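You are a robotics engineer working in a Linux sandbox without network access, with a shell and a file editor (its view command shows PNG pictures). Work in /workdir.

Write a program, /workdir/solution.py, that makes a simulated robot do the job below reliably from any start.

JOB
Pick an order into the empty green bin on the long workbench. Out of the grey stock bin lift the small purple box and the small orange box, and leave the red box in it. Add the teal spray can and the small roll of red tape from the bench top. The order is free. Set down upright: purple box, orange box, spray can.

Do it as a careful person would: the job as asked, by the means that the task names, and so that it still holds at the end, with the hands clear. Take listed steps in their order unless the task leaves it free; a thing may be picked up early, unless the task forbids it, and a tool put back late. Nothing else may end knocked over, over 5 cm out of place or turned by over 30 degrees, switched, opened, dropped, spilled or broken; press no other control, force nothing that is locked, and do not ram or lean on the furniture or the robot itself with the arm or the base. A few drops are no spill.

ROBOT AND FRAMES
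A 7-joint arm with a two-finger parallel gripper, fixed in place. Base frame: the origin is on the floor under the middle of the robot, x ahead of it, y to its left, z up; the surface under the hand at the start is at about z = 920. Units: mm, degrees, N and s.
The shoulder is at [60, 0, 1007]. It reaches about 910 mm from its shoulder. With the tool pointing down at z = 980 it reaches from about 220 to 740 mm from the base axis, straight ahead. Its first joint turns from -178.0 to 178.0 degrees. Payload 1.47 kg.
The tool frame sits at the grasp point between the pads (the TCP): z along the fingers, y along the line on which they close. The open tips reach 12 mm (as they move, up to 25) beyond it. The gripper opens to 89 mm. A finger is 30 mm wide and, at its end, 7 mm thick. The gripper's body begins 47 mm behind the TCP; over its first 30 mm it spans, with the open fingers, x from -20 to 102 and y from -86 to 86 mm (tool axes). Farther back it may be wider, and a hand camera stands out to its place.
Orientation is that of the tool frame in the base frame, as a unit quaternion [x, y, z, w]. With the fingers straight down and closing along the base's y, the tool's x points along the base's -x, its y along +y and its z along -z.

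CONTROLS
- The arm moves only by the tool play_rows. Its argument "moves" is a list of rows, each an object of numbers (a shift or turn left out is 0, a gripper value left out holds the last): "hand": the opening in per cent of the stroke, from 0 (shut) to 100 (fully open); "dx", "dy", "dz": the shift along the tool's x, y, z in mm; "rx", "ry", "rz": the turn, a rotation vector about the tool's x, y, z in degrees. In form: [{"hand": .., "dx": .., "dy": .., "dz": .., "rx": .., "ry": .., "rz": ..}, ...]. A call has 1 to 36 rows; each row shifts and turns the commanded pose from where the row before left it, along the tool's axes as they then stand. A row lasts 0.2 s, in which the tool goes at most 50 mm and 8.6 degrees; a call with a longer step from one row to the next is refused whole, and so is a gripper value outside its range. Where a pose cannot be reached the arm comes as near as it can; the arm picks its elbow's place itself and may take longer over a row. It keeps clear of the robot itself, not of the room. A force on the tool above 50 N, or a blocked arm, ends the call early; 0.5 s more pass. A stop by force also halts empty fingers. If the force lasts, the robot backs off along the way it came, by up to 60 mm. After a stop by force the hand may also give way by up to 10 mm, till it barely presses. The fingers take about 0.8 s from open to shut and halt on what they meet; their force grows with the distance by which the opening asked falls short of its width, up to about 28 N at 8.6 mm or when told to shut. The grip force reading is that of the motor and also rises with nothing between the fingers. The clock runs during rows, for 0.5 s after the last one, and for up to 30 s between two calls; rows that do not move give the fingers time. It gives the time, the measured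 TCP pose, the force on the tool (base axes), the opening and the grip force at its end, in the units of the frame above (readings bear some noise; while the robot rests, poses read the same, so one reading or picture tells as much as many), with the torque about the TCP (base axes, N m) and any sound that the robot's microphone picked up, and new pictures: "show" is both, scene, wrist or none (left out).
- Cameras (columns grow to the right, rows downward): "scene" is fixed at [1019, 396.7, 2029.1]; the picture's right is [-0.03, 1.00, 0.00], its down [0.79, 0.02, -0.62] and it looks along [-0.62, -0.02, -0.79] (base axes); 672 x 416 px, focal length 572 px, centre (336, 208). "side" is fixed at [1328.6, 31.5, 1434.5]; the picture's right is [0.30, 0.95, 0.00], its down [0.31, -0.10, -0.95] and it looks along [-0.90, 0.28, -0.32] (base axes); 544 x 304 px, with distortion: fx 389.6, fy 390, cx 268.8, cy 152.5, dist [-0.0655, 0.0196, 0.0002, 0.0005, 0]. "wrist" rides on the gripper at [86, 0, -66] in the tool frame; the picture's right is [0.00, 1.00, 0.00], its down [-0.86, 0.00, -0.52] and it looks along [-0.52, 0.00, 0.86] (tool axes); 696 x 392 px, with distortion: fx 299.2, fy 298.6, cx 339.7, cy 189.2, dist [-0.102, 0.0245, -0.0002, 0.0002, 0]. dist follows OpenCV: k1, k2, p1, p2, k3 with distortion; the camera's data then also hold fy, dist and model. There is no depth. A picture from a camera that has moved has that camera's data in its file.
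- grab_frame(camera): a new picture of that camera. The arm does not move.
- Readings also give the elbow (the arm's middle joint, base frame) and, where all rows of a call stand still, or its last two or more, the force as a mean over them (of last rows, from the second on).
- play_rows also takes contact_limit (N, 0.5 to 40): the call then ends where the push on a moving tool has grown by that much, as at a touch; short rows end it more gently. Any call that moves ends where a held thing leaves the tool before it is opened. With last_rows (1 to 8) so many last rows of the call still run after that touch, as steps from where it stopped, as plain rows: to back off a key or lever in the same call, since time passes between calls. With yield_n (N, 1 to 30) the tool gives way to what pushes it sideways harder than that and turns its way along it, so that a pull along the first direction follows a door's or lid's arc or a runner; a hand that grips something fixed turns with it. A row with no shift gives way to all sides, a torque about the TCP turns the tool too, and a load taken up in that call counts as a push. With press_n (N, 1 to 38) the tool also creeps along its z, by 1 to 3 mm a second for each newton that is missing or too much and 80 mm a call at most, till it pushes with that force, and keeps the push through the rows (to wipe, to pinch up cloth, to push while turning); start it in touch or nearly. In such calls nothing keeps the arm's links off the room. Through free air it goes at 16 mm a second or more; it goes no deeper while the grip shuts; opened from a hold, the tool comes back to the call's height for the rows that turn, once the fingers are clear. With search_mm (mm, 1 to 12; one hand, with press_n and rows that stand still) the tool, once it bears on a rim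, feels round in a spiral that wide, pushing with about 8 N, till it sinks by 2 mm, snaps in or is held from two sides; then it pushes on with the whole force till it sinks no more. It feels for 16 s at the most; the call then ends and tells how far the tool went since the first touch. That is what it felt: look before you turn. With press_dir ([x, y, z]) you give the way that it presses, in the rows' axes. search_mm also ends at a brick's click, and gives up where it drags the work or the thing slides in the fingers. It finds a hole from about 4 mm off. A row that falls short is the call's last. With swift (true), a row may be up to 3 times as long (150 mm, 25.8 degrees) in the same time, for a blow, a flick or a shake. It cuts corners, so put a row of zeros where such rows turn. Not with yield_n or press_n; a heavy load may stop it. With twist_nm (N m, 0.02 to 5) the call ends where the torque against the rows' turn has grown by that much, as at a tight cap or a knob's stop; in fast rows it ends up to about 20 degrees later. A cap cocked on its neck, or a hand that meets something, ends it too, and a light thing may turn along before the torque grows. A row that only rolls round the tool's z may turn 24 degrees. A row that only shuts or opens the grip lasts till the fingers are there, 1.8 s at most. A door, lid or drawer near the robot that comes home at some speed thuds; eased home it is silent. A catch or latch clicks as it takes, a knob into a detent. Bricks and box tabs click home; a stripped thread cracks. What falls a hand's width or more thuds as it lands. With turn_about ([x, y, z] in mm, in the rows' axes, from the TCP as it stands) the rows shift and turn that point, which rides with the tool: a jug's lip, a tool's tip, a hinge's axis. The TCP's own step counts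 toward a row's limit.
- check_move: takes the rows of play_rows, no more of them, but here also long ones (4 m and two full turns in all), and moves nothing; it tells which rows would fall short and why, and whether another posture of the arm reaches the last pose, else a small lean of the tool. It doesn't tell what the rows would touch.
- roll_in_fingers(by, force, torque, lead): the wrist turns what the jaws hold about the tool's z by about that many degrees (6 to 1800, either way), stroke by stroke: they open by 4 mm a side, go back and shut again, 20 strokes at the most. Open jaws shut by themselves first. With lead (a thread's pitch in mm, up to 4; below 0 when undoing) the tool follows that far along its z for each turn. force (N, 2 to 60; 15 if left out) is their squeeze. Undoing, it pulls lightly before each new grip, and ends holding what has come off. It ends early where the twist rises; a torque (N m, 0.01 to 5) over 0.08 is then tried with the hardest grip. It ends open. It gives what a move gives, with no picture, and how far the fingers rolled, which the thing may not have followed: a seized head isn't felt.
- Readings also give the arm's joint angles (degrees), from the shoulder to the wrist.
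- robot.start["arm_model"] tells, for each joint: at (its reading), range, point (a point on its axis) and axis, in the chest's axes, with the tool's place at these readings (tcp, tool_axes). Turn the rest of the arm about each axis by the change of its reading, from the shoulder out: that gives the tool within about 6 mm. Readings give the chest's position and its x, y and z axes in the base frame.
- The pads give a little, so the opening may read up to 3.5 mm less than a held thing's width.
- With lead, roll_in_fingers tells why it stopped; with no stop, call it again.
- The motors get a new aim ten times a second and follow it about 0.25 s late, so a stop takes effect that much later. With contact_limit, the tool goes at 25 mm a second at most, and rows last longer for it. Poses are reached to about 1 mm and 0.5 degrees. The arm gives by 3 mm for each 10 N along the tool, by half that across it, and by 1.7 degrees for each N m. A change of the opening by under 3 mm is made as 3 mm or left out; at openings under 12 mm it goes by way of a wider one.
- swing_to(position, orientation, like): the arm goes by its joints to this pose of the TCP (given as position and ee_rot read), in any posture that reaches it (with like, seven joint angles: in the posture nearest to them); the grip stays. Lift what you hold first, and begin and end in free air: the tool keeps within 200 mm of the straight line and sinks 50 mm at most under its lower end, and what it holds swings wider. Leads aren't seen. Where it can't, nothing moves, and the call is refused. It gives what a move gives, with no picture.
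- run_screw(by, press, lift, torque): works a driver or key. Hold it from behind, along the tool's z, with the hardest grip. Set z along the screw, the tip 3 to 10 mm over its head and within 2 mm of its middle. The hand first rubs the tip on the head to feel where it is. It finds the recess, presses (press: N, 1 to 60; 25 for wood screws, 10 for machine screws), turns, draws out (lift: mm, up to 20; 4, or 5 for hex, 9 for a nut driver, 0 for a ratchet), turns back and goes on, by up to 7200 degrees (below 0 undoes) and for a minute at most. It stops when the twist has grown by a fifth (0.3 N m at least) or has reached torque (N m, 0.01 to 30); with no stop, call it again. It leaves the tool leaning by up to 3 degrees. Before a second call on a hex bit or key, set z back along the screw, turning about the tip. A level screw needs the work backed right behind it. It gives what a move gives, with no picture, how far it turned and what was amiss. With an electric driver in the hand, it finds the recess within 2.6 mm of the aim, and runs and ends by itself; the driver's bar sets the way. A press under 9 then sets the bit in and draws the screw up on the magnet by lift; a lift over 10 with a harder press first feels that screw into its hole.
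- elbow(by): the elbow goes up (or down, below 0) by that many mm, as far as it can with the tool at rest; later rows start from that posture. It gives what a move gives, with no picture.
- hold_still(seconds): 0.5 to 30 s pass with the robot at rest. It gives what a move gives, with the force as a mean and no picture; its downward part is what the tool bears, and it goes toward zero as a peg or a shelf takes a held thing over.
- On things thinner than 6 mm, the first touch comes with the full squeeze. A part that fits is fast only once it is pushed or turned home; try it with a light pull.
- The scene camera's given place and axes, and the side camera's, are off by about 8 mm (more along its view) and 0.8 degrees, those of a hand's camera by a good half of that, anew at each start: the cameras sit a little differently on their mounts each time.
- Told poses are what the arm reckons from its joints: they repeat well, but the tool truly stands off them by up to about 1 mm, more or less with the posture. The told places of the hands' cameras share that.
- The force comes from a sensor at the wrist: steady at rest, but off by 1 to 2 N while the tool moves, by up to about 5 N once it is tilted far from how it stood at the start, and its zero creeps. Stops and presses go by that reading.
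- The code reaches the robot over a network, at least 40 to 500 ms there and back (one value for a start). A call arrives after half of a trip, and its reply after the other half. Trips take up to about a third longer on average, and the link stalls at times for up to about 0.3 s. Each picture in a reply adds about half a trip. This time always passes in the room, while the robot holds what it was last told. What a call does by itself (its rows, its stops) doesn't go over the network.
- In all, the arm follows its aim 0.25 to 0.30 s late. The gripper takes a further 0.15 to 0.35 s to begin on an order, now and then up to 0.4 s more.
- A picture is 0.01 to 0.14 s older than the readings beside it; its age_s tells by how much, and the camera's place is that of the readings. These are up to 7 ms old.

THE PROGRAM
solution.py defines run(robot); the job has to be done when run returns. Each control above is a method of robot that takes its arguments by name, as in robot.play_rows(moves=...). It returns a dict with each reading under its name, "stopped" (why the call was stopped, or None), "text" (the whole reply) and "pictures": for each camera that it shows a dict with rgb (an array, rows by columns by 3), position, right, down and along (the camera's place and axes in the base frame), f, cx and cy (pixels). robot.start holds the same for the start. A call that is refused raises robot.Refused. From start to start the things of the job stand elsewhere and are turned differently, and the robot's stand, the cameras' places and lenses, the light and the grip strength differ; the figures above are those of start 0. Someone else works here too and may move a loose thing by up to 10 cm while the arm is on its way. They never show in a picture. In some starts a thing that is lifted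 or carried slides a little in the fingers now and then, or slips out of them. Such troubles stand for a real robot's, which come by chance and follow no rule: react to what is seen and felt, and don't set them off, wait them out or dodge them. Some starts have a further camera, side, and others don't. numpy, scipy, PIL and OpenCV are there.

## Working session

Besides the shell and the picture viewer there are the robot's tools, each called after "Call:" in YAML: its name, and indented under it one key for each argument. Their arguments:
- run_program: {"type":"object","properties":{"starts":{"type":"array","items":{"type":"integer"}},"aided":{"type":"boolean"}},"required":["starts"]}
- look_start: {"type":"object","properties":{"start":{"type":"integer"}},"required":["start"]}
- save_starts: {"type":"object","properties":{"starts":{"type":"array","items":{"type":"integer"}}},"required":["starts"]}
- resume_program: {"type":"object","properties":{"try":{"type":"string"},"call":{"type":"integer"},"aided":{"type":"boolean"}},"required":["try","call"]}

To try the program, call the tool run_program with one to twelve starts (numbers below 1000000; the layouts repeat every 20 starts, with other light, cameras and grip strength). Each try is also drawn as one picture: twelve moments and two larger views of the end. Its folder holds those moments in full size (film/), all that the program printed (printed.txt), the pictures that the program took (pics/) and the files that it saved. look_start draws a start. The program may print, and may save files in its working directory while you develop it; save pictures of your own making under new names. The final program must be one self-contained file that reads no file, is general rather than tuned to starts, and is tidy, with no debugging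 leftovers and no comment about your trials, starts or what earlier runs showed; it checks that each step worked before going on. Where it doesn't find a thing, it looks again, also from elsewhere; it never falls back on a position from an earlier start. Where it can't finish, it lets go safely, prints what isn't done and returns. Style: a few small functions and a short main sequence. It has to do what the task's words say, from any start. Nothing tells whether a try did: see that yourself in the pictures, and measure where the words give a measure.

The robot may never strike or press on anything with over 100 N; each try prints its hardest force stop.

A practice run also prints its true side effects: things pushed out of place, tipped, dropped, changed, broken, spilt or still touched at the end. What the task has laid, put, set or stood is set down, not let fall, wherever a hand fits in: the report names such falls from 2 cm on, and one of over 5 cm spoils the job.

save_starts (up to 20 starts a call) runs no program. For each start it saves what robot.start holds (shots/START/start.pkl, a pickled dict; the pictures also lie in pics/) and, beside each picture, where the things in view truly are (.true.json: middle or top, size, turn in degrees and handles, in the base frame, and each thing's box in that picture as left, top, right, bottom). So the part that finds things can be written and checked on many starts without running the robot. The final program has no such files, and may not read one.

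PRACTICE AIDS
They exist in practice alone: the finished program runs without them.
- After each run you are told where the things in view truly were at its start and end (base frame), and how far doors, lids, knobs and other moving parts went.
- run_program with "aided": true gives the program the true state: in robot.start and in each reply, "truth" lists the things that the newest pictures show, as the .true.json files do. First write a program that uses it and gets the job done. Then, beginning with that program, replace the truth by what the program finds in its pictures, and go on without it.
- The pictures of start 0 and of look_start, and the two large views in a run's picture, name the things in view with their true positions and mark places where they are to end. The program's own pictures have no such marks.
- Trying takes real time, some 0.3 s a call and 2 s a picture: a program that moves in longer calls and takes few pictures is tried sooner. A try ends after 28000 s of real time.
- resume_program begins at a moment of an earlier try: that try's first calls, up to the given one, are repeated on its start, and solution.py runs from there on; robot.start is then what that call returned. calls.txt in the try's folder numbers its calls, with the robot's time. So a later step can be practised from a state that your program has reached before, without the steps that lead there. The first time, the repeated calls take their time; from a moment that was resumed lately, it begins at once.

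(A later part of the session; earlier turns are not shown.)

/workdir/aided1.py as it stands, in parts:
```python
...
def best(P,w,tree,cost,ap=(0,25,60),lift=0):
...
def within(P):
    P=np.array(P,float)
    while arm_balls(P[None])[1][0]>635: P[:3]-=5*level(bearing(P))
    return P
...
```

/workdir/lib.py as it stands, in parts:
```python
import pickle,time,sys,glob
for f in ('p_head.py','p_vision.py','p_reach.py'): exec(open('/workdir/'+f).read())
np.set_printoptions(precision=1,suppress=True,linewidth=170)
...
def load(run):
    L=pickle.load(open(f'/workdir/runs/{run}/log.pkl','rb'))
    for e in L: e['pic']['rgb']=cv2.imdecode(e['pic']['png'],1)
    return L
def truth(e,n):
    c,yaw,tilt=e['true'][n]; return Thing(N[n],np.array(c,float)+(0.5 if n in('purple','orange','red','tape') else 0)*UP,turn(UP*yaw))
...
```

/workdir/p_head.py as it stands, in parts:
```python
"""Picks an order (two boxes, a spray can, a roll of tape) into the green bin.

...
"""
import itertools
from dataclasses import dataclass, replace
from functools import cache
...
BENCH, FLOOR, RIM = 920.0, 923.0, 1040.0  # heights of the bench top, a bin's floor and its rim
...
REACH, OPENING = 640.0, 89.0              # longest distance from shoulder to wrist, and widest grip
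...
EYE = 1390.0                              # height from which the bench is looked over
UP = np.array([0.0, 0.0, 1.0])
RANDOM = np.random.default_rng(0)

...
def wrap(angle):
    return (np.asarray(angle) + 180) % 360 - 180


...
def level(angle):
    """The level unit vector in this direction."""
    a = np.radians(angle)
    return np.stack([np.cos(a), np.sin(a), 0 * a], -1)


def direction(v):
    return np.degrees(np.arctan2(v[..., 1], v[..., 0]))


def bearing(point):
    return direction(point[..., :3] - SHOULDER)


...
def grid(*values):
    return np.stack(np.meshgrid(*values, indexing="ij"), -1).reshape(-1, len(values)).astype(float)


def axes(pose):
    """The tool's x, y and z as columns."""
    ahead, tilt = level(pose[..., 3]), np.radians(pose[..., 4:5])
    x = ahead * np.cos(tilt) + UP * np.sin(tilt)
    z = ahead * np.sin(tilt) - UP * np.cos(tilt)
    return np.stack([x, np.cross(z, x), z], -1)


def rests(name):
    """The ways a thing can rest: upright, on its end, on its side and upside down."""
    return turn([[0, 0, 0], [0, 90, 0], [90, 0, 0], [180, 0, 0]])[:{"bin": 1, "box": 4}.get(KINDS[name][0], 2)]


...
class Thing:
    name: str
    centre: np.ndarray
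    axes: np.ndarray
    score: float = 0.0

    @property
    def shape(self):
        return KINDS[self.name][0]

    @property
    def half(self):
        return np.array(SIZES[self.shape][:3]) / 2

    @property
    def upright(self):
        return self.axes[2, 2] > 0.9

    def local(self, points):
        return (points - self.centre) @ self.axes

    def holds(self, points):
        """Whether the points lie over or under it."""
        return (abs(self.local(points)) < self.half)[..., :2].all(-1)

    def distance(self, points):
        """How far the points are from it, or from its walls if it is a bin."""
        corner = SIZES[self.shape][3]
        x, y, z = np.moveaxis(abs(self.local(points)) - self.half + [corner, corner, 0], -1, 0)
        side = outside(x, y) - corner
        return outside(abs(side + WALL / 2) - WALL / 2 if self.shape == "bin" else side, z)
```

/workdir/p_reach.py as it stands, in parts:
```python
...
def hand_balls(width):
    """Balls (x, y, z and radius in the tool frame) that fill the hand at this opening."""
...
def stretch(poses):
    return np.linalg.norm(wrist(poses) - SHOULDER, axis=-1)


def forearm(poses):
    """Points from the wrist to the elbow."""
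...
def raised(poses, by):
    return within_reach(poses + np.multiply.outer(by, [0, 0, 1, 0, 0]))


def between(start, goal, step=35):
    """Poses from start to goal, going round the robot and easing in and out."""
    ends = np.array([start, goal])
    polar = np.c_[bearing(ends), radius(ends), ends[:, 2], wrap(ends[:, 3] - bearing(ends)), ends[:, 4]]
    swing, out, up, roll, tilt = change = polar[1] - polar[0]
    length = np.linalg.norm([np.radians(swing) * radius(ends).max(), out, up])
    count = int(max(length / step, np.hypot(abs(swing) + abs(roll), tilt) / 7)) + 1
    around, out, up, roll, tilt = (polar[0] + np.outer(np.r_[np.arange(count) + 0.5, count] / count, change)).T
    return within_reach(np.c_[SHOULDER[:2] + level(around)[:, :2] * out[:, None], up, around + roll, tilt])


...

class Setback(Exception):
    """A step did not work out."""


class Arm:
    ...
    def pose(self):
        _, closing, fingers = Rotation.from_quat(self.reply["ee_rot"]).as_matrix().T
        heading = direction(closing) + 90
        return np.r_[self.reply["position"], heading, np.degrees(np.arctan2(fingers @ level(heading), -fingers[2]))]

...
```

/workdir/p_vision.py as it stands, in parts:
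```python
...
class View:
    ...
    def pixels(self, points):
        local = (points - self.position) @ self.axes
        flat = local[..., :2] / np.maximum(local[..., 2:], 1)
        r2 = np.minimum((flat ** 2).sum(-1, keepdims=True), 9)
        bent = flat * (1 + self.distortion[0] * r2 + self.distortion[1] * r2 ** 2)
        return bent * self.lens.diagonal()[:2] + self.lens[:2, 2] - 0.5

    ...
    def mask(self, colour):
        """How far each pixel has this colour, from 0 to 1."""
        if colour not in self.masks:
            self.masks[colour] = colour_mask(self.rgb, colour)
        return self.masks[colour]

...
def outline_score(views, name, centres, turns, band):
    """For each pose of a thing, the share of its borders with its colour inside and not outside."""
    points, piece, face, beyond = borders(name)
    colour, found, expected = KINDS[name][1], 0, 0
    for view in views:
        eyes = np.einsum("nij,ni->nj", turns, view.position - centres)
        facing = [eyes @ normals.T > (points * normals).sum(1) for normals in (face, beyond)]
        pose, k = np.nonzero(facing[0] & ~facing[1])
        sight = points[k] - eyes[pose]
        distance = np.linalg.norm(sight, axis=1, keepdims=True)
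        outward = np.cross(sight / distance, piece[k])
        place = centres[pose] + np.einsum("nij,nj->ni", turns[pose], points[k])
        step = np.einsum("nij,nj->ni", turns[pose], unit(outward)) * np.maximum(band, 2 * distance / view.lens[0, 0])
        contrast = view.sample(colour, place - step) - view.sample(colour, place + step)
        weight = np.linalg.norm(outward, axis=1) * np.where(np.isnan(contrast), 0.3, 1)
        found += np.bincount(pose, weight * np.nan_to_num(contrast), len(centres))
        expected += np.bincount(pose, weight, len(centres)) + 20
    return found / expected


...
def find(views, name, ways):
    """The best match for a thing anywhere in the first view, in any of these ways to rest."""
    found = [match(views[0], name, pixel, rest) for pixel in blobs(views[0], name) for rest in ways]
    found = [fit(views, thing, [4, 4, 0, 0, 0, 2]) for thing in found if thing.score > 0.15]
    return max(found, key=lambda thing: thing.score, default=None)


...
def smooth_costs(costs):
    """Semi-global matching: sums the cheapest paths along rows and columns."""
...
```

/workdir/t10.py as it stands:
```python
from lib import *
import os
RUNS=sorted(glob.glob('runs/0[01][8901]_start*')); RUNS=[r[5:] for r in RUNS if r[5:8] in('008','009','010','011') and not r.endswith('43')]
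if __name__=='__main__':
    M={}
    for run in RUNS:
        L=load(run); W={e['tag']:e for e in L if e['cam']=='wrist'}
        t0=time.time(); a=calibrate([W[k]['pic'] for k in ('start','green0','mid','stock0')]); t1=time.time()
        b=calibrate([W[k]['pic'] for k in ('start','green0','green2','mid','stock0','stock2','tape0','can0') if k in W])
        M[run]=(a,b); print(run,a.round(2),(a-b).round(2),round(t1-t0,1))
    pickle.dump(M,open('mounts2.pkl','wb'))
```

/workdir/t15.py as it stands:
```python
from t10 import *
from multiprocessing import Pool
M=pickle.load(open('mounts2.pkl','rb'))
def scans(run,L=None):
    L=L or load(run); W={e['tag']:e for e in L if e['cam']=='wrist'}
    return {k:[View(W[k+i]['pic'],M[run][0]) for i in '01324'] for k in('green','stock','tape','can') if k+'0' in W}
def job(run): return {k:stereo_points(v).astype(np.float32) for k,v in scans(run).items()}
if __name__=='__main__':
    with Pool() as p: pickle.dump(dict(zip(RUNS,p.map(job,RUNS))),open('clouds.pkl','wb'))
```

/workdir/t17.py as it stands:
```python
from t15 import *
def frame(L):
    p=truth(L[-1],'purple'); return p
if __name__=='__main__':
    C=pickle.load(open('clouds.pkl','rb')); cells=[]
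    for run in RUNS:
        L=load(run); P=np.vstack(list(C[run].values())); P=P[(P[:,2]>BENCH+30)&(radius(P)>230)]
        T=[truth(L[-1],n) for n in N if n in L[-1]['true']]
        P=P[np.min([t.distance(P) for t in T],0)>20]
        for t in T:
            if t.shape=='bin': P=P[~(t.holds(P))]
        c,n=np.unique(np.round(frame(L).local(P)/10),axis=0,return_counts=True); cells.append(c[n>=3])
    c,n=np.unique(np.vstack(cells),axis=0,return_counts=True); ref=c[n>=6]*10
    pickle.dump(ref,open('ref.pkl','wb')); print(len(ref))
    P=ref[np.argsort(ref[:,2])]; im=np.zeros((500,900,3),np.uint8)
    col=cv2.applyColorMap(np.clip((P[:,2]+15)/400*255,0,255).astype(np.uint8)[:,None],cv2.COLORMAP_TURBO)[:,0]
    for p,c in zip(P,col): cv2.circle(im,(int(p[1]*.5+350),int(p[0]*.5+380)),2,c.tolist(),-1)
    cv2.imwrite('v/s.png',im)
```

```bash
cd /workdir && grep -h -E "held|STOP|placed|moved" runs/007_start23/out.txt | cut -c1-220 | head -60; cat runs/007_start23/printed.txt | head; ls runs/007_start23; cat t18.py
```

```text
      held grip_tape [ 0.9  0.1 15. ] 56.0 0 w 60.1 F [-0.2, 0.2, 0.5] [-0.01, -0.02, 0.0] z 945.0 t 26.4
      held lift_tape [ 0.6 -0.1 15.4] 57.0 0 w 60.1 F [0.0, 0.1, -0.3] [-0.01, 0.0, 0.0] z 968.4 t 28.1
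      held rim_tape [ 0.8 -0.3 16. ] 56.0 0 w 60.1 F [-0.1, -0.1, -0.1] [0.02, -0.01, 0.0] z 1079.0 t 30.1
      held up_tape [ 0.  -0.4 15.8] 57.0 0 w 60.1 F [-0.1, 0.0, 0.0] [0.0, -0.02, -0.01] z 1154.8 t 31.9
      held carry_tape [-0.3 -0.3 15.3] -4.0 0 w 60.1 F [-0.1, 0.3, 0.1] [-0.04, -0.02, 0.0] z 1154.3 t 35.4
      held above_tape [-0.3  0.1 16. ] -3.0 0 w 60.1 F [0.0, 0.1, 0.0] [-0.01, 0.0, 0.01] z 1085.0 t 37.2
      held low_tape [-0.  -0.2 15.3] -4.0 0 w 60.1 F [-0.3, 0.2, 0.2] [-0.03, -0.04, 0.0] z 967.3 t 40.2
      held touch_tape [ 0.1  0.6 15.1] -4.0 0 w 60.1 F [-0.2, 0.2, 0.9] [-0.06, -0.02, 0.0] z 948.1 t 43.1
   STOP touch_tape touch [373.5 345.1 948.1] [-0.2, 0.2, 0.9]
      held open_tape [ 0.1  0.6 16.1] -4.0 0 w 68.6 F [-0.2, 0.2, 0.7] [-0.02, -0.03, 0.0] z 948.1 t 44.7
tape placed (array([374., 345., 932.]), -4.0, 0)
      held grip_purple [-3.7 -0.4 32.5] -135.0 0 w 60.1 F [0.1, 0.3, 0.3] [-0.05, 0.0, 0.01] z 997.7 t 64.7
      held lift_purple [-3.5 -0.6 32.2] -135.0 0 w 60.1 F [-0.1, 0.1, -3.7] [-0.02, -0.01, 0.0] z 1022.4 t 66.3
      held rim_purple [ -8.4  -5.3 142.7] -134.0 0 w 9.8 F [-0.1, 0.1, 0.2] [-0.01, -0.02, -0.01] z 1107.9 t 68.1
   STOP rim_purple t: 68.1|position: [134.3, 601.1, 1107.9]|ee_rot: [0.922, 0.385, 0.038, -0.015]|force: [-0.1, 0.1, 0.2]|moment: [-0.01, -0.02, -0.01]|gripper_width: 9.8|finger_force: 0.0|joint angles: [78.9, 27.0, 8.6,
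      held lost_purple [ -8.5  -5.7 142.6] -134.0 0 w 0.0 F [0.0, 0.0, 0.3] [0.0, -0.01, 0.0] z 1107.8 t 69.5
      held grip_purple [-2.7 -0.  21.4] -134.0 0 w 60.1 F [-0.2, 0.0, 0.4] [-0.01, -0.03, 0.0] z 986.6 t 88.6
      held lift_purple [-2.5 -0.7 21.1] -134.0 0 w 60.1 F [-0.2, 0.2, -3.6] [-0.03, -0.04, -0.01] z 1012.2 t 90.3
      held rim_purple [-3.4 -0.2 21.2] -134.0 0 w 60.1 F [-0.2, 0.1, -3.9] [0.0, -0.04, -0.01] z 1123.4 t 92.3
      held up_purple [-3.1  0.5 21.1] -134.0 0 w 60.1 F [-0.1, 0.0, -3.7] [0.01, -0.02, 0.0] z 1194.3 t 94.3
      held carry_purple [-3.4 -0.4 26.6] -135.0 1 w 60.1 F [-0.2, 0.0, -3.6] [0.01, -0.02, 0.0] z 1197.8 t 98.6
      held above_purple [-3.3 -0.1 26.3] -135.0 1 w 60.1 F [0.0, 0.2, -3.8] [-0.02, -0.01, 0.01] z 1124.5 t 100.4
      held low_purple [-3.1  0.2 26.2] -135.0 1 w 60.1 F [-0.1, 0.0, -3.6] [0.01, -0.02, 0.0] z 1008.4 t 103.3
      held touch_purple [-3.   0.1 25.6] -135.0 0 w 60.1 F [-0.2, 0.1, -2.1] [-0.08, 0.03, -0.01] z 991.8 t 106.2
   STOP touch_purple touch [422.6 292.7 991.8] [-0.2, 0.1, -2.1]
      held open_purple [-3.  -0.  26.7] -135.0 0 w 69.4 F [0.0, 0.1, 0.4] [-0.01, -0.01, 0.0] z 991.9 t 107.8
purple placed (array([422., 292., 965.]), -135.0, 0)
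      held grip_orange [-18.8   0.2  32.7] -135.0 0 w 60.1 F [0.1, -0.2, 0.7] [-0.01, 0.04, 0.01] z 1002.7 t 128.2
      held lift_orange [-18.4  -0.2  32.7] -135.0 0 w 60.1 F [0.2, -0.1, -3.8] [0.0, 0.04, 0.01] z 1027.5 t 129.8
      held rim_orange [-18.1   0.2  32.3] -135.0 0 w 60.1 F [0.0, -0.1, -3.5] [-0.02, 0.03, 0.01] z 1137.0 t 131.9
      held up_orange [-18.3  -0.4  32.6] -134.0 0 w 60.1 F [-0.1, 0.1, -3.6] [-0.04, 0.0, -0.01] z 1210.4 t 133.7
      held carry_orange [-143.1 -100.3  218.3] -138.0 90 w 22.6 F [-0.4, -0.4, -0.1] [0.04, -0.05, 0.0] z 1210.8 t 137.1
   !! moved grey (array([113., 679., 980.]), -135.0, 0) -> [107. 686. 980.] -137.0 0 t 137.1 tcp [ 303.9  438.8 1210.8]
   !! moved red (array([148., 714., 965.]), -135.0, 0) -> [146. 717. 965.] -136.0 0 t 137.1 tcp [ 303.9  438.8 1210.8]
   STOP carry_orange t: 137.1|position: [303.9, 438.8, 1210.8]|ee_rot: [0.889, 0.375, 0.241, -0.101]|force: [-0.4, -0.4, -0.1]|moment: [0.04, -0.05, 0.0]|gripper_width: 22.6|finger_force: 2.0|joint angles: [74.5, -15.0, 
      held lost_orange [-143.4 -100.4  218. ] -138.0 90 w 0.0 F [0.1, -0.2, 0.2] [0.03, 0.01, 0.02] z 1210.8 t 138.5
      held grip_can [-17.3   0.1  68.2] -129.0 0 w 65.1 F [-0.2, -0.1, 0.6] [-0.01, -0.02, -0.01] z 1090.4 t 155.4
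      held lift_can [-24.1  -0.9  93. ] -137.0 1 w 64.4 F [0.3, 0.4, 0.4] [-0.03, 0.01, 0.0] z 1116.1 t 158.0
   !! moved purple (array([422., 292., 965.]), -135.0, 0) -> [414. 289. 965.] -130.0 0 t 160.2 tcp [ 400.2  488.  1223.9]
   !! moved green (array([390., 360., 980.]), -135.0, 0) -> [376. 354. 980.] -131.0 None t 160.2 tcp [ 400.2  488.  1223.9]
      held rim_can [-15.9  -1.1  93.9] -135.0 6 w 63.6 F [0.4, 0.6, -2.7] [0.01, -0.08, -0.01] z 1223.9 t 160.2
   !! moved tape (array([374., 345., 932.]), -4.0, 0) -> [362. 339. 932.] 1.0 0 t 160.2 tcp [ 400.2  488.  1223.9]
   !! moved purple (array([414., 289., 965.]), -130.0, 0) -> [408. 286. 965.] -127.0 0 t 162.4 tcp [ 338.7  401.9 1314.9]
   !! moved green (array([376., 354., 980.]), -131.0, 0) -> [367. 349. 980.] -127.0 None t 162.4 tcp [ 338.7  401.9 1314.9]
      held up_can [-15.5  -1.8  94.1] -135.0 6 w 63.6 F [0.0, 0.0, -3.0] [-0.04, 0.02, -0.01] z 1314.9 t 162.4
   !! moved tape (array([362., 339., 932.]), 1.0, 0) -> [353. 332. 932.] 4.0 0 t 162.4 tcp [ 338.7  401.9 1314.9]
      held carry_can [-16.1  -1.3  94.5] -145.0 6 w 63.6 F [0.0, 0.1, -2.8] [-0.05, 0.02, -0.01] z 1314.4 t 164.1
      held above_can [-15.3  -1.3  95. ] -145.0 6 w 63.6 F [-0.7, -0.5, 0.9] [-0.02, -0.09, -0.02] z 1231.7 t 165.9
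   !! moved purple (array([408., 286., 965.]), -127.0, 0) -> [438. 338. 965.] -134.0 0 t 168.8 tcp [ 402.7  387.  1110.9]
      held low_can [11.6 -0.4 82.6] -147.0 30 w 63.6 F [-0.1, -0.1, -2.7] [-0.09, 0.06, 0.0] z 1110.9 t 168.8
   !! moved tape (array([353., 332., 932.]), 4.0, 0) -> [390. 392. 932.] -3.0 0 t 168.8 tcp [ 402.7  387.  1110.9]
      held touch_can [11.4  0.3 83.1] -147.0 30 w 63.6 F [-0.1, 0.2, -1.5] [0.0, -0.03, 0.0] z 1102.4 t 170.9
   STOP touch_can touch [ 402.   386.4 1102.4] [-0.1, 0.2, -1.5]
      held open_can [-21.4  -2.3  85.8] -154.0 48 w 72.5 F [-0.1, 0.0, 0.5] [-0.02, -0.02, 0.0] z 1102.4 t 172.6
can placed (array([ 401.,  389., 1014.]), -154.0, 48)
calls.txt
film
film.png
log.pkl
out.txt
pics
printed.txt
solution.py
from t17 import *
ref=cKDTree(pickle.load(open('ref.pkl','rb')))
def feats(views):
    def texture(view):
        image = cv2.GaussianBlur(cv2.undistort(view.rgb, view.lens, view.distortion).astype(np.float32), (0, 0), 0.8)
        image = 40 * np.log(image + 25)
        grey = image.mean(2)
        return np.dstack([cv2.Sobel(grey, -1, 1, 0) / 2, cv2.Sobel(grey, -1, 0, 1) / 2, 0.4 * image[..., ::2]])
    middle, textures = views[0], [texture(v) for v in views]
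    size, to_rays = middle.rgb.shape[1::-1], middle.axes @ np.linalg.inv(middle.lens)
    nearness = np.linspace(1 / 1100, 1 / 150, 96)
    costs = np.empty((*size[::-1], len(nearness)), np.float32); wide=costs.copy(); E=[costs.astype(np.float16) for _ in range(2)]
    for k, inverse in enumerate(nearness):
        errors = []
        for view, image in zip(views[1:], textures[1:]):
            warp = view.lens @ view.axes.T @ (to_rays + np.outer(middle.position - view.position, [0, 0, inverse]))
            image = cv2.warpPerspective(image, warp, size, flags=cv2.INTER_LINEAR | cv2.WARP_INVERSE_MAP)
            errors.append(cv2.blur(np.minimum(cv2.transform(abs(image - textures[0]), np.ones((1, 4))), 16), (3, 3)))
        costs[..., k] = np.minimum(*errors[:2]) + np.minimum(*errors[2:]); wide[...,k]=cv2.blur(costs[...,k],(7,7))
    best = smooth_costs(costs).argmin(2)
    levels = cv2.medianBlur(best.astype(np.uint8), 5).astype(np.int16) + 1
    cv2.filterSpeckles(levels, 0, 250, 1)
    steady = ndimage.maximum_filter(levels, 5) - ndimage.minimum_filter(levels, 5) <= 2
    rows, columns = np.nonzero((levels > 1) & (levels < len(nearness)) & steady)
    inverse = cv2.blur(nearness[np.maximum(levels - 1, 0)], (5, 5))[rows, columns, None]
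    P=middle.position + np.c_[columns, rows, np.ones(len(rows))] @ to_rays.T / inverse
    k=(P[:,2]>BENCH+35)&(radius(P)>230)&(radius(P)<950); P,rows,columns=P[k],rows[k],columns[k]
    W=wide[rows,columns]; l=levels[rows,columns]-1; c1=W[np.arange(len(W)),l]; d=np.arange(96)-l[:,None]
    F=[c1]+[np.where(abs(d)>g,W,99).min(1) for g in (2,4)]+[np.where(d<-3,W,99).min(1),np.median(W,1),inverse[k,0]]
    return P,np.array(F).T
def job2(run):
    L=load(run); T=[truth(L[-1],n) for n in N if n in L[-1]['true']]; out=[]
    for k,v in scans(run,L).items():
        P,F=feats(v); keep=np.min([t.distance(P) for t in T],0)>20
        for t in T:
            if t.shape=='bin': keep&=~(t.holds(P)&(P[:,2]<RIM+20))
        P,F=P[keep],F[keep]; Q=frame(L).local(P); out.append(np.c_[Q,ref.query(Q)[0],F].astype(np.float32))
    return np.vstack(out)
if __name__=='__main__':
    with Pool() as p: pickle.dump(dict(zip(RUNS,p.map(job2,RUNS))),open('feats.pkl','wb'))
```

```bash
cd /workdir && python - <<'E'
import re
s=open('p_vision.py').read()
s=s.replace("""        facing = [eyes @ normals.T > (points * normals).sum(1) for normals in (face, beyond)]
""","""        grazing = GRAZE * np.linalg.norm(eyes, axis=1, keepdims=True)
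        facing = [eyes @ normals.T - (points * normals).sum(1) > grazing for normals in (face, beyond)]
""")
s=s.replace("""    best = smooth_costs(costs).argmin(2)
    mismatch = cv2.blur(np.take_along_axis(costs, best[..., None], 2), (5, 5))
    levels = cv2.medianBlur(best.astype(np.uint8), 5).astype(np.int16) + 1
    cv2.filterSpeckles(levels, 0, 250, 1)
    steady = ndimage.maximum_filter(levels, 5) - ndimage.minimum_filter(levels, 5) <= 2
    rows, columns = np.nonzero((levels > 1) & (levels < len(nearness)) & steady & (mismatch < 12))
""","""    levels = cv2.medianBlur(smooth_costs(costs).argmin(2).astype(np.uint8), 5).astype(np.int16) + 1
    cv2.filterSpeckles(levels, 0, 250, 1)
    steady = ndimage.maximum_filter(levels, 5) - ndimage.minimum_filter(levels, 5) <= 2
    costs, off = cv2.blur(costs, (7, 7)), abs(np.arange(len(nearness), dtype=np.int16) + 1 - levels[..., None])
    clear = costs.min(2, where=off > 2, initial=99) > 1.35 * costs.min(2, where=off == 0, initial=99)
    rows, columns = np.nonzero((levels > 1) & (levels < len(nearness)) & steady & clear)
""")
open('p_vision.py','w').write(s)
E
sed -i 's/^RANDOM = .*/&\nGRAZE = 0.0/' p_head.py
cat > t20.py <<'E'
import t15,lib
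from t15 import *
def job(run):
    L=load(run); S=scans(run,L); out=[]
    for g in (0,.1,.2,.3):
        lib.GRAZE=g; row=[]
        for n,k in (('purple','stock'),('orange','stock'),('red','stock'),('can','can'),('tape','tape'),('green','green'),('grey','stock')):
            if k not in S: row.append([np.nan]*3); continue
            T=truth(L[-1],n); f=find(S[k],N[n],rests(N[n])[:2 if n=='can' else 1])
            row.append([f.score,np.linalg.norm((f.centre-T.centre)[:2]),abs(wrap(2*(direction(f.axes[:,0])-direction(T.axes[:,0]))))/2] if f else [0,999,0])
        out.append(row)
    return out
if __name__=='__main__':
    with Pool() as p: A=np.array(p.map(job,RUNS))
    np.set_printoptions(precision=2)
    for j,n in enumerate('purple orange red can tape green grey'.split()):
        for i,g in enumerate((0,.1,.2,.3)):
            a=A[:,i,j]; print(n,g,'score',np.nanpercentile(a[:,0],[0,10,50,100]),'err',np.nanpercentile(a[:,1],[50,90,100]),'ang',np.nanpercentile(a[:,2],[50,90,100]))
E
export OMP_NUM_THREADS=1; time python t20.py
```

```text
purple 0 score [0.37 0.46 0.52 0.57] err [2.04 2.91 3.45] ang [0.37 0.84 0.95]
purple 0.1 score [0.53 0.62 0.69 0.75] err [2.07 2.75 3.33] ang [0.32 0.97 2.67]
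purple 0.2 score [0.6  0.71 0.77 0.81] err [2.04 2.75 3.65] ang [0.31 0.63 0.71]
purple 0.3 score [0.6  0.71 0.77 0.81] err [2.11 2.74 3.43] ang [0.24 0.6  0.65]
orange 0 score [0.58 0.6  0.65 0.69] err [2.5  3.82 4.59] ang [0.31 0.77 1.32]
orange 0.1 score [0.56 0.59 0.64 0.68] err [2.38 3.63 4.43] ang [0.32 0.85 1.12]
orange 0.2 score [0.51 0.56 0.6  0.7 ] err [2.59 3.82 4.16] ang [0.18 0.57 0.87]
orange 0.3 score [0.51 0.54 0.59 0.65] err [2.7  3.84 4.49] ang [0.14 0.55 0.92]
red 0 score [0.73 0.75 0.79 0.81] err [1.7  2.45 2.88] ang [0.46 1.17 1.44]
red 0.1 score [0.74 0.77 0.81 0.84] err [1.5  2.44 2.94] ang [0.34 0.64 0.78]
red 0.2 score [0.74 0.77 0.81 0.84] err [1.39 2.33 2.99] ang [0.32 0.66 0.74]
red 0.3 score [0.74 0.77 0.81 0.84] err [1.38 2.1  2.98] ang [0.26 0.68 0.78]
can 0 score [0.43 0.6  0.72 0.75] err [1.65 2.5  3.24] ang [35.19 84.96 88.84]
can 0.1 score [0.46 0.64 0.75 0.78] err [1.57 2.29 3.34] ang [49.12 74.63 89.66]
can 0.2 score [0.47 0.64 0.77 0.8 ] err [1.4  2.42 3.6 ] ang [57.44 82.41 89.55]
can 0.3 score [0.43 0.55 0.68 0.8 ] err [1.58 2.47 4.23] ang [40.81 81.86 89.22]
tape 0 score [0.85 0.87 0.88 0.9 ] err [1.72 2.48 4.07] ang [58.73 83.28 89.53]
tape 0.1 score [0.85 0.87 0.88 0.9 ] err [1.9  2.49 3.81] ang [36.57 71.04 82.7 ]
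tape 0.2 score [0.87 0.88 0.88 0.9 ] err [1.86 2.52 3.54] ang [49.93 83.4  84.56]
tape 0.3 score [0.87 0.88 0.88 0.9 ] err [1.8  2.51 3.54] ang [45.51 82.04 85.43]
green 0 score [0.78 0.8  0.84 0.88] err [1.75 2.64 3.78] ang [0.26 0.43 0.57]
green 0.1 score [0.78 0.8  0.84 0.88] err [1.78 2.65 3.83] ang [0.29 0.43 0.57]
green 0.2 score [0.78 0.8  0.84 0.88] err [1.73 2.59 3.74] ang [0.27 0.43 0.59]
green 0.3 score [0.78 0.8  0.84 0.88] err [1.74 2.59 3.71] ang [0.27 0.41 0.58]
grey 0 score [0.26 0.33 0.86 0.93] err [  1.99 461.93 539.17] ang [ 0.1  89.48 89.94]
grey 0.1 score [0.26 0.34 0.81 0.92] err [  1.96 423.25 539.16] ang [ 0.14 47.41 89.96]
grey 0.2 score [0.3  0.33 0.81 0.92] err [  1.99 478.71 578.08] ang [ 0.14 89.73 89.94]
grey 0.3 score [0.23 0.33 0.81 0.92] err [  2.05 486.05 568.85] ang [ 0.16 66.31 89.71]
real	2m2.601s
user	3m50.110s
sys	0m2.675s
```

```bash
cd /workdir && sed -i 's/^GRAZE = .*//' p_head.py && sed -i 's/GRAZE \*/0.2 */' p_vision.py && cat > t21.py <<'E'
from t15 import *
ims=[]
for run in RUNS[::4]:
    L=load(run); v=scans(run,L)['stock'][0]; T=truth(L[-1],'orange'); u=v.pixels(T.centre).astype(int)
    x,y=max(u[0]-70,0),max(u[1]-70,0)
    a=v.rgb[y:y+140,x:x+140,::-1]; m=np.dstack([(v.mask('orange')[y:y+140,x:x+140]*255).astype(np.uint8)]*3)
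    ims.append(cv2.resize(np.vstack([a,m]),None,fx=2,fy=2))
    h=cv2.cvtColor(cv2.GaussianBlur(v.rgb.astype(np.float32)/255,(0,0),1.5),cv2.COLOR_RGB2HSV)
    for p in ([25,20,42.5],[0,30,30],[0,-30,30],[0,30,0],[0,-30,0],[45,0,20],[-45,0,20]):
        q=v.pixels(T.centre+T.axes@p).astype(int); print(h[q[1],q[0]]*[1,100,100],end=' ')
    print()
cv2.imwrite('v/s.png',np.hstack(ims))
E
python t21.py
```

```text
[17.8 81.5 55.8] [18.2 76.8 48.4] [18.9 78.8 80.1] [19.5 56.1 36.5] [20.  81.2 83.5] [17.8 86.7 29.1] [18.9 76.1 60.4] 
[18.  81.5 59.8] [18.2 72.  45.8] [19.1 77.9 85. ] [17.9 60.  39.6] [19.6 79.6 92.4] [18.5 87.  37.6] [18.6 76.3 65. ] 
[18.9 79.9 51.7] [19.9 78.7 42.7] [20.1 75.7 63.4] [19.9 57.3 31.1] [20.7 79.8 75.1] [19.6 88.5 27.4] [19.7 77.3 40.8] 
[17.8 82.2 43.7] [18.7 73.6 37.1] [20.  80.7 62.7] [18.7 61.6 23.3] [20.7 80.1 61.6] [12.  28.2  8.5] [18.7 77.  64.5] 
[18.2 77.6 65.2] [18.1 74.  48. ] [19.6 74.2 74.9] [17.5 58.1 36. ] [20.5 79.3 90.7] [18.7 84.6 37.4] [19.2 72.1 41.4] 
```

View /workdir/v/s.png

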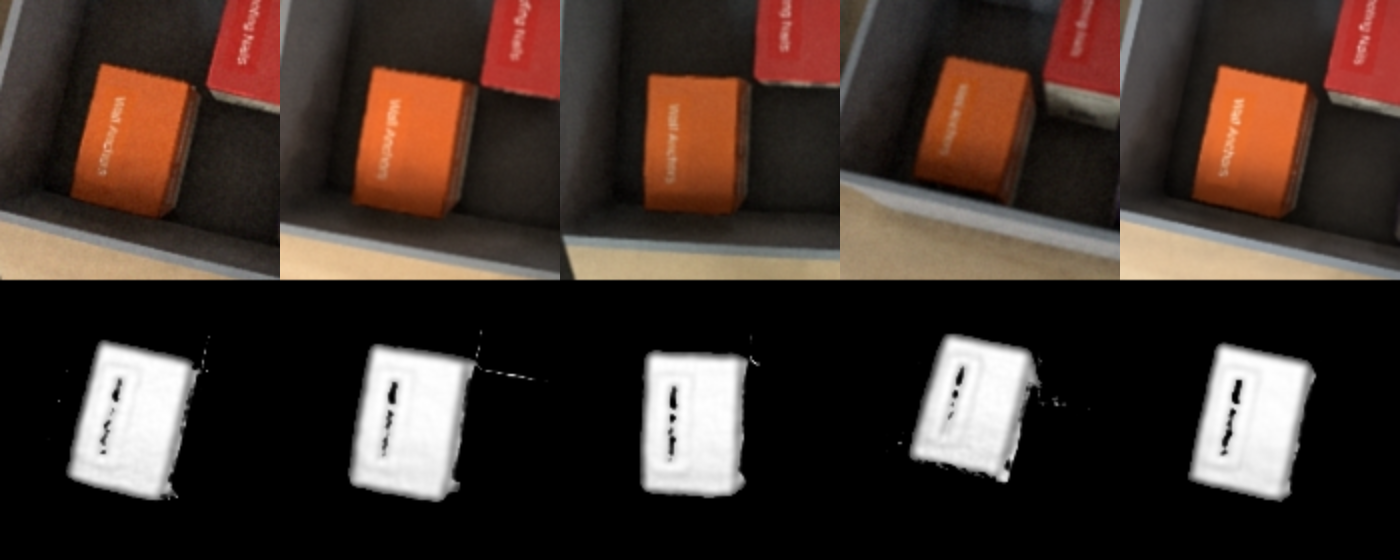

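```bash
cd /workdir && python - <<'E'
s=open('p_head.py').read()
s=s.replace("import itertools\n","import heapq\nimport itertools\n")
s=s.replace("""UP = np.array([0.0, 0.0, 1.0])
""","""HOVER = 160.0                             # height over its place from which a load is lowered
MAST, MAST_HEAD = [-88, 168], [-75, 190, 1535]
UP = np.array([0.0, 0.0, 1.0])
ORDER = ("tape", "purple box", "orange box", "spray can")
SLOTS = {"tape": (27, 0), "box": (35, 70), "can": (-48, 0)}  # best places, across and along the green bin
""")
s=s.replace('''    @property
    def upright(self):
        return self.axes[2, 2] > 0.9

    def local(self, points):
        return (points - self.centre) @ self.axes
''','''    @property
    def height(self):
        return 2 * abs(self.axes[2]) @ self.half

    def local(self, points):
        return (points - self.centre) @ self.axes

    def in_hand(self, pose):
        """The thing in the frame of the tool at this pose."""
        return replace(self, centre=(self.centre - pose[:3]) @ axes(pose), axes=axes(pose).T @ self.axes)

    def carried(self, pose):
        """The thing, given in the tool frame, with the tool at this pose."""
        return replace(self, centre=pose[:3] + axes(pose) @ self.centre, axes=axes(pose) @ self.axes)

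    def balls(self):
        """Small balls that line it from within."""
        points = self.centre + grid(*(np.linspace(-h, h, int(h / 7) + 2) for h in self.half)) @ self.axes.T
        depth = -self.distance(points)
        return np.c_[points, depth][(depth > -0.1) & (depth < 10)]
''')
open('p_head.py','w').write(s)

s=open('p_reach.py').read()
i=s.index('class Setback')
s=s[:i].rstrip()+'\n'
s=s.replace('''def between(start, goal, step=35):
''','''def climb(pose, start, end, step=20):
    """Poses from one height over a pose to another."""
    return raised(pose, np.linspace(start, end, int(abs(end - start) / step) + 2)[1:])


def between(start, goal):
''').replace("length / step, np","length / 35, np")
open('p_reach.py','w').write(s)
E
cat > p_plan.py <<'E'


# ---------------------------------------------------------------- planning

def ranked(poses, costs, risk):
    """Yields costs and poses, the cheapest first and each orientation once; risks are added as needed."""
    roll, queue, given = abs(wrap(poses[:, 3] - bearing(poses))), [], set()
    costs = costs + roll / 60 + np.maximum(stretch(poses) - REACH + 20, 0) / 10
    waiting = [k for k in np.argsort(-costs) if roll[k] < 165]
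    while waiting or queue:
        if queue and not (waiting and costs[waiting[-1]] < queue[0][0]):
            cost, k = heapq.heappop(queue)
            if tuple(poses[k, 3:]) not in given:
                given.add(tuple(poses[k, 3:]))
                yield cost, poses[k]
        else:
            batch, waiting[-40:] = waiting[-40:], []
            for cost, k in zip(costs[batch] + risk(poses[batch]), batch):
                if cost < np.inf:
                    heapq.heappush(queue, (cost, k))


def grip_width(load):
    """How wide a thing, given in the tool frame, is between the pads."""
    return 2 * load.half[np.argmax(abs(load.axes[1]))]


def opening(load):
    return min(grip_width(load) + 16, OPENING)


def loaded_balls(load):
    return np.vstack([hand_balls(grip_width(load)), load.balls()])


def turns_needed(shape, up):
    """How many quarter turns in the hand set a thing upright; up is given in its own axes."""
    if shape == "tape" or up[2] > 0.98:
        return 0
    return 2 if up[2] < -0.7 or shape == "box" and abs(up[1]) > 0.7 else 1


class Bench:
    """What is known of the bench: the things of the job, and surface points of all the rest."""

    def __init__(self):
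        self.things, self.points = {}, np.zeros((0, 3))
        self.update()

    def update(self, things=(), points=()):
        self.things.update({thing.name: thing for thing in things})
        points = np.vstack([self.points, *points])
        for thing in self.things.values():
            points = points[(thing.distance(points) > 20) & ~(thing.holds(points) & (points[:, 2] < RIM + 20))]
        self.points = points
        self.clutter = cKDTree(points[points[:, 2] > BENCH + 35])
        self.bare = cKDTree(points[abs(points[:, 2] - BENCH) < 12, :2])

    def contents(self):
        """The things of the order that are in the green bin."""
        return [thing for thing in self.things.values()
                if thing.name in ORDER and self.things["green bin"].holds(thing.centre) and thing.centre[2] < RIM]

    def room(self, points, skip=None, limit=100):
        """How far the points are from everything but the thing to skip."""
        known = [thing.distance(points) for thing in self.things.values() if thing.name != skip]
        return np.min([np.minimum(self.clutter.query(points, distance_upper_bound=limit)[0], limit), *known], 0)

    def gaps(self, poses, balls, skip=None):
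        """The least room round the forearm and the balls, which ride with the tool, at each pose."""
        points = np.concatenate([poses[..., None, :3] + balls[:, :3] @ axes(poses).swapaxes(-1, -2), forearm(poses)], -2)
        radii = np.r_[balls[:, 3], np.full(6, 50)]
        mast = np.minimum(np.linalg.norm(points[..., :2] - MAST, axis=-1) - 30, np.linalg.norm(points - MAST_HEAD, axis=-1) - 110)
        return np.min([self.room(points, skip) - radii, 4 * (points[..., 2] - radii - BENCH),
                       np.interp(mast - radii, [-100, 60], [0, 50])], 0).min(-1)

    def risk(self, poses, *sweeps):
        """What it costs to pass close by things. A sweep is balls, their heights over the poses and a thing to skip."""
        gaps = np.where(stretch(poses) <= REACH + 1, 12.0, -np.inf)
        for balls, heights, skip in sweeps:
            for height in heights:
                left = gaps > 0
                gaps[left] = np.minimum(gaps[left], self.gaps(raised(poses[left], height), balls, skip))
        return np.where(gaps > 0, (12 - gaps) ** 2 / 15, np.inf)

    def routes(self, start, goal, balls, hover=0, skip=None):
        """Yields ways to a height over the goal, the best first, as three legs: up, across and down."""
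        def ends(height):
            return raised(start, height - start[2]), raised(goal, height - goal[2])

        def cost(height):
            gap = self.gaps(between(*ends(height)), balls, skip).min()
            detour = abs(height - start[2]) + abs(height - goal[2] - hover)
            return detour / 40 - height / 1000 + max(45 - gap, 0) ** 2 / 15 if gap > 0 else np.inf

        lowest = min(start[2], goal[2] + hover)
        for price, height in sorted((cost(h), h) for h in np.arange(lowest - 50 * (lowest > 1200), 1420, 25))[:4]:
            if price < np.inf:
                yield climb(start, 0, height - start[2]), between(*ends(height)), climb(goal, height - goal[2], hover)

    def grasps(self, thing):
        """Yields ways to take hold of a thing, with their costs."""
        standing = thing.shape != "box" and abs(thing.axes[2, 2]) > 0.7
        sides = thing.axes.T[(abs(thing.axes[2]) < 0.35) & (2 * thing.half < OPENING)]
        headings = np.arange(0, 360, 10) if standing else np.add.outer(direction(sides), [90, -90]).ravel()
        shifts = [0] if standing or thing.shape == "tape" else np.arange(-2, 3) * thing.half.max() / 4
        depths = np.arange(min(thing.height - 23, 35), min(thing.height - 30, 4), -3)
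        shift, depth, heading, tilt = grid(shifts, depths, headings, np.arange(-60, 81, 5 if standing else 10)).T
        places = thing.centre + level(heading) * shift[:, None] + UP * (thing.height / 2 - depth[:, None])
        off_best = abs(thing.local(places)[:, 2] - 50) if thing.shape == "can" and not standing else abs(shift)

        def risk(poses):
            risks = self.risk(poses, (hand_balls(opening(thing.in_hand(poses[0]))), (0, 20, 45, 75, 110), None))
            for k in np.flatnonzero(risks < np.inf):
                lifted = (loaded_balls(thing.in_hand(poses[k])), (0, 30, 60, 90, 130), thing.name)
                risks[k] = max(risks[k], self.lift_risk(thing, poses[k]))
            return risks

        return ranked(np.c_[places, heading, tilt], (depths[0] - depth) / 3 + abs(tilt) / 10 + off_best / 6, risk)
E
```

```text
(no output)
```

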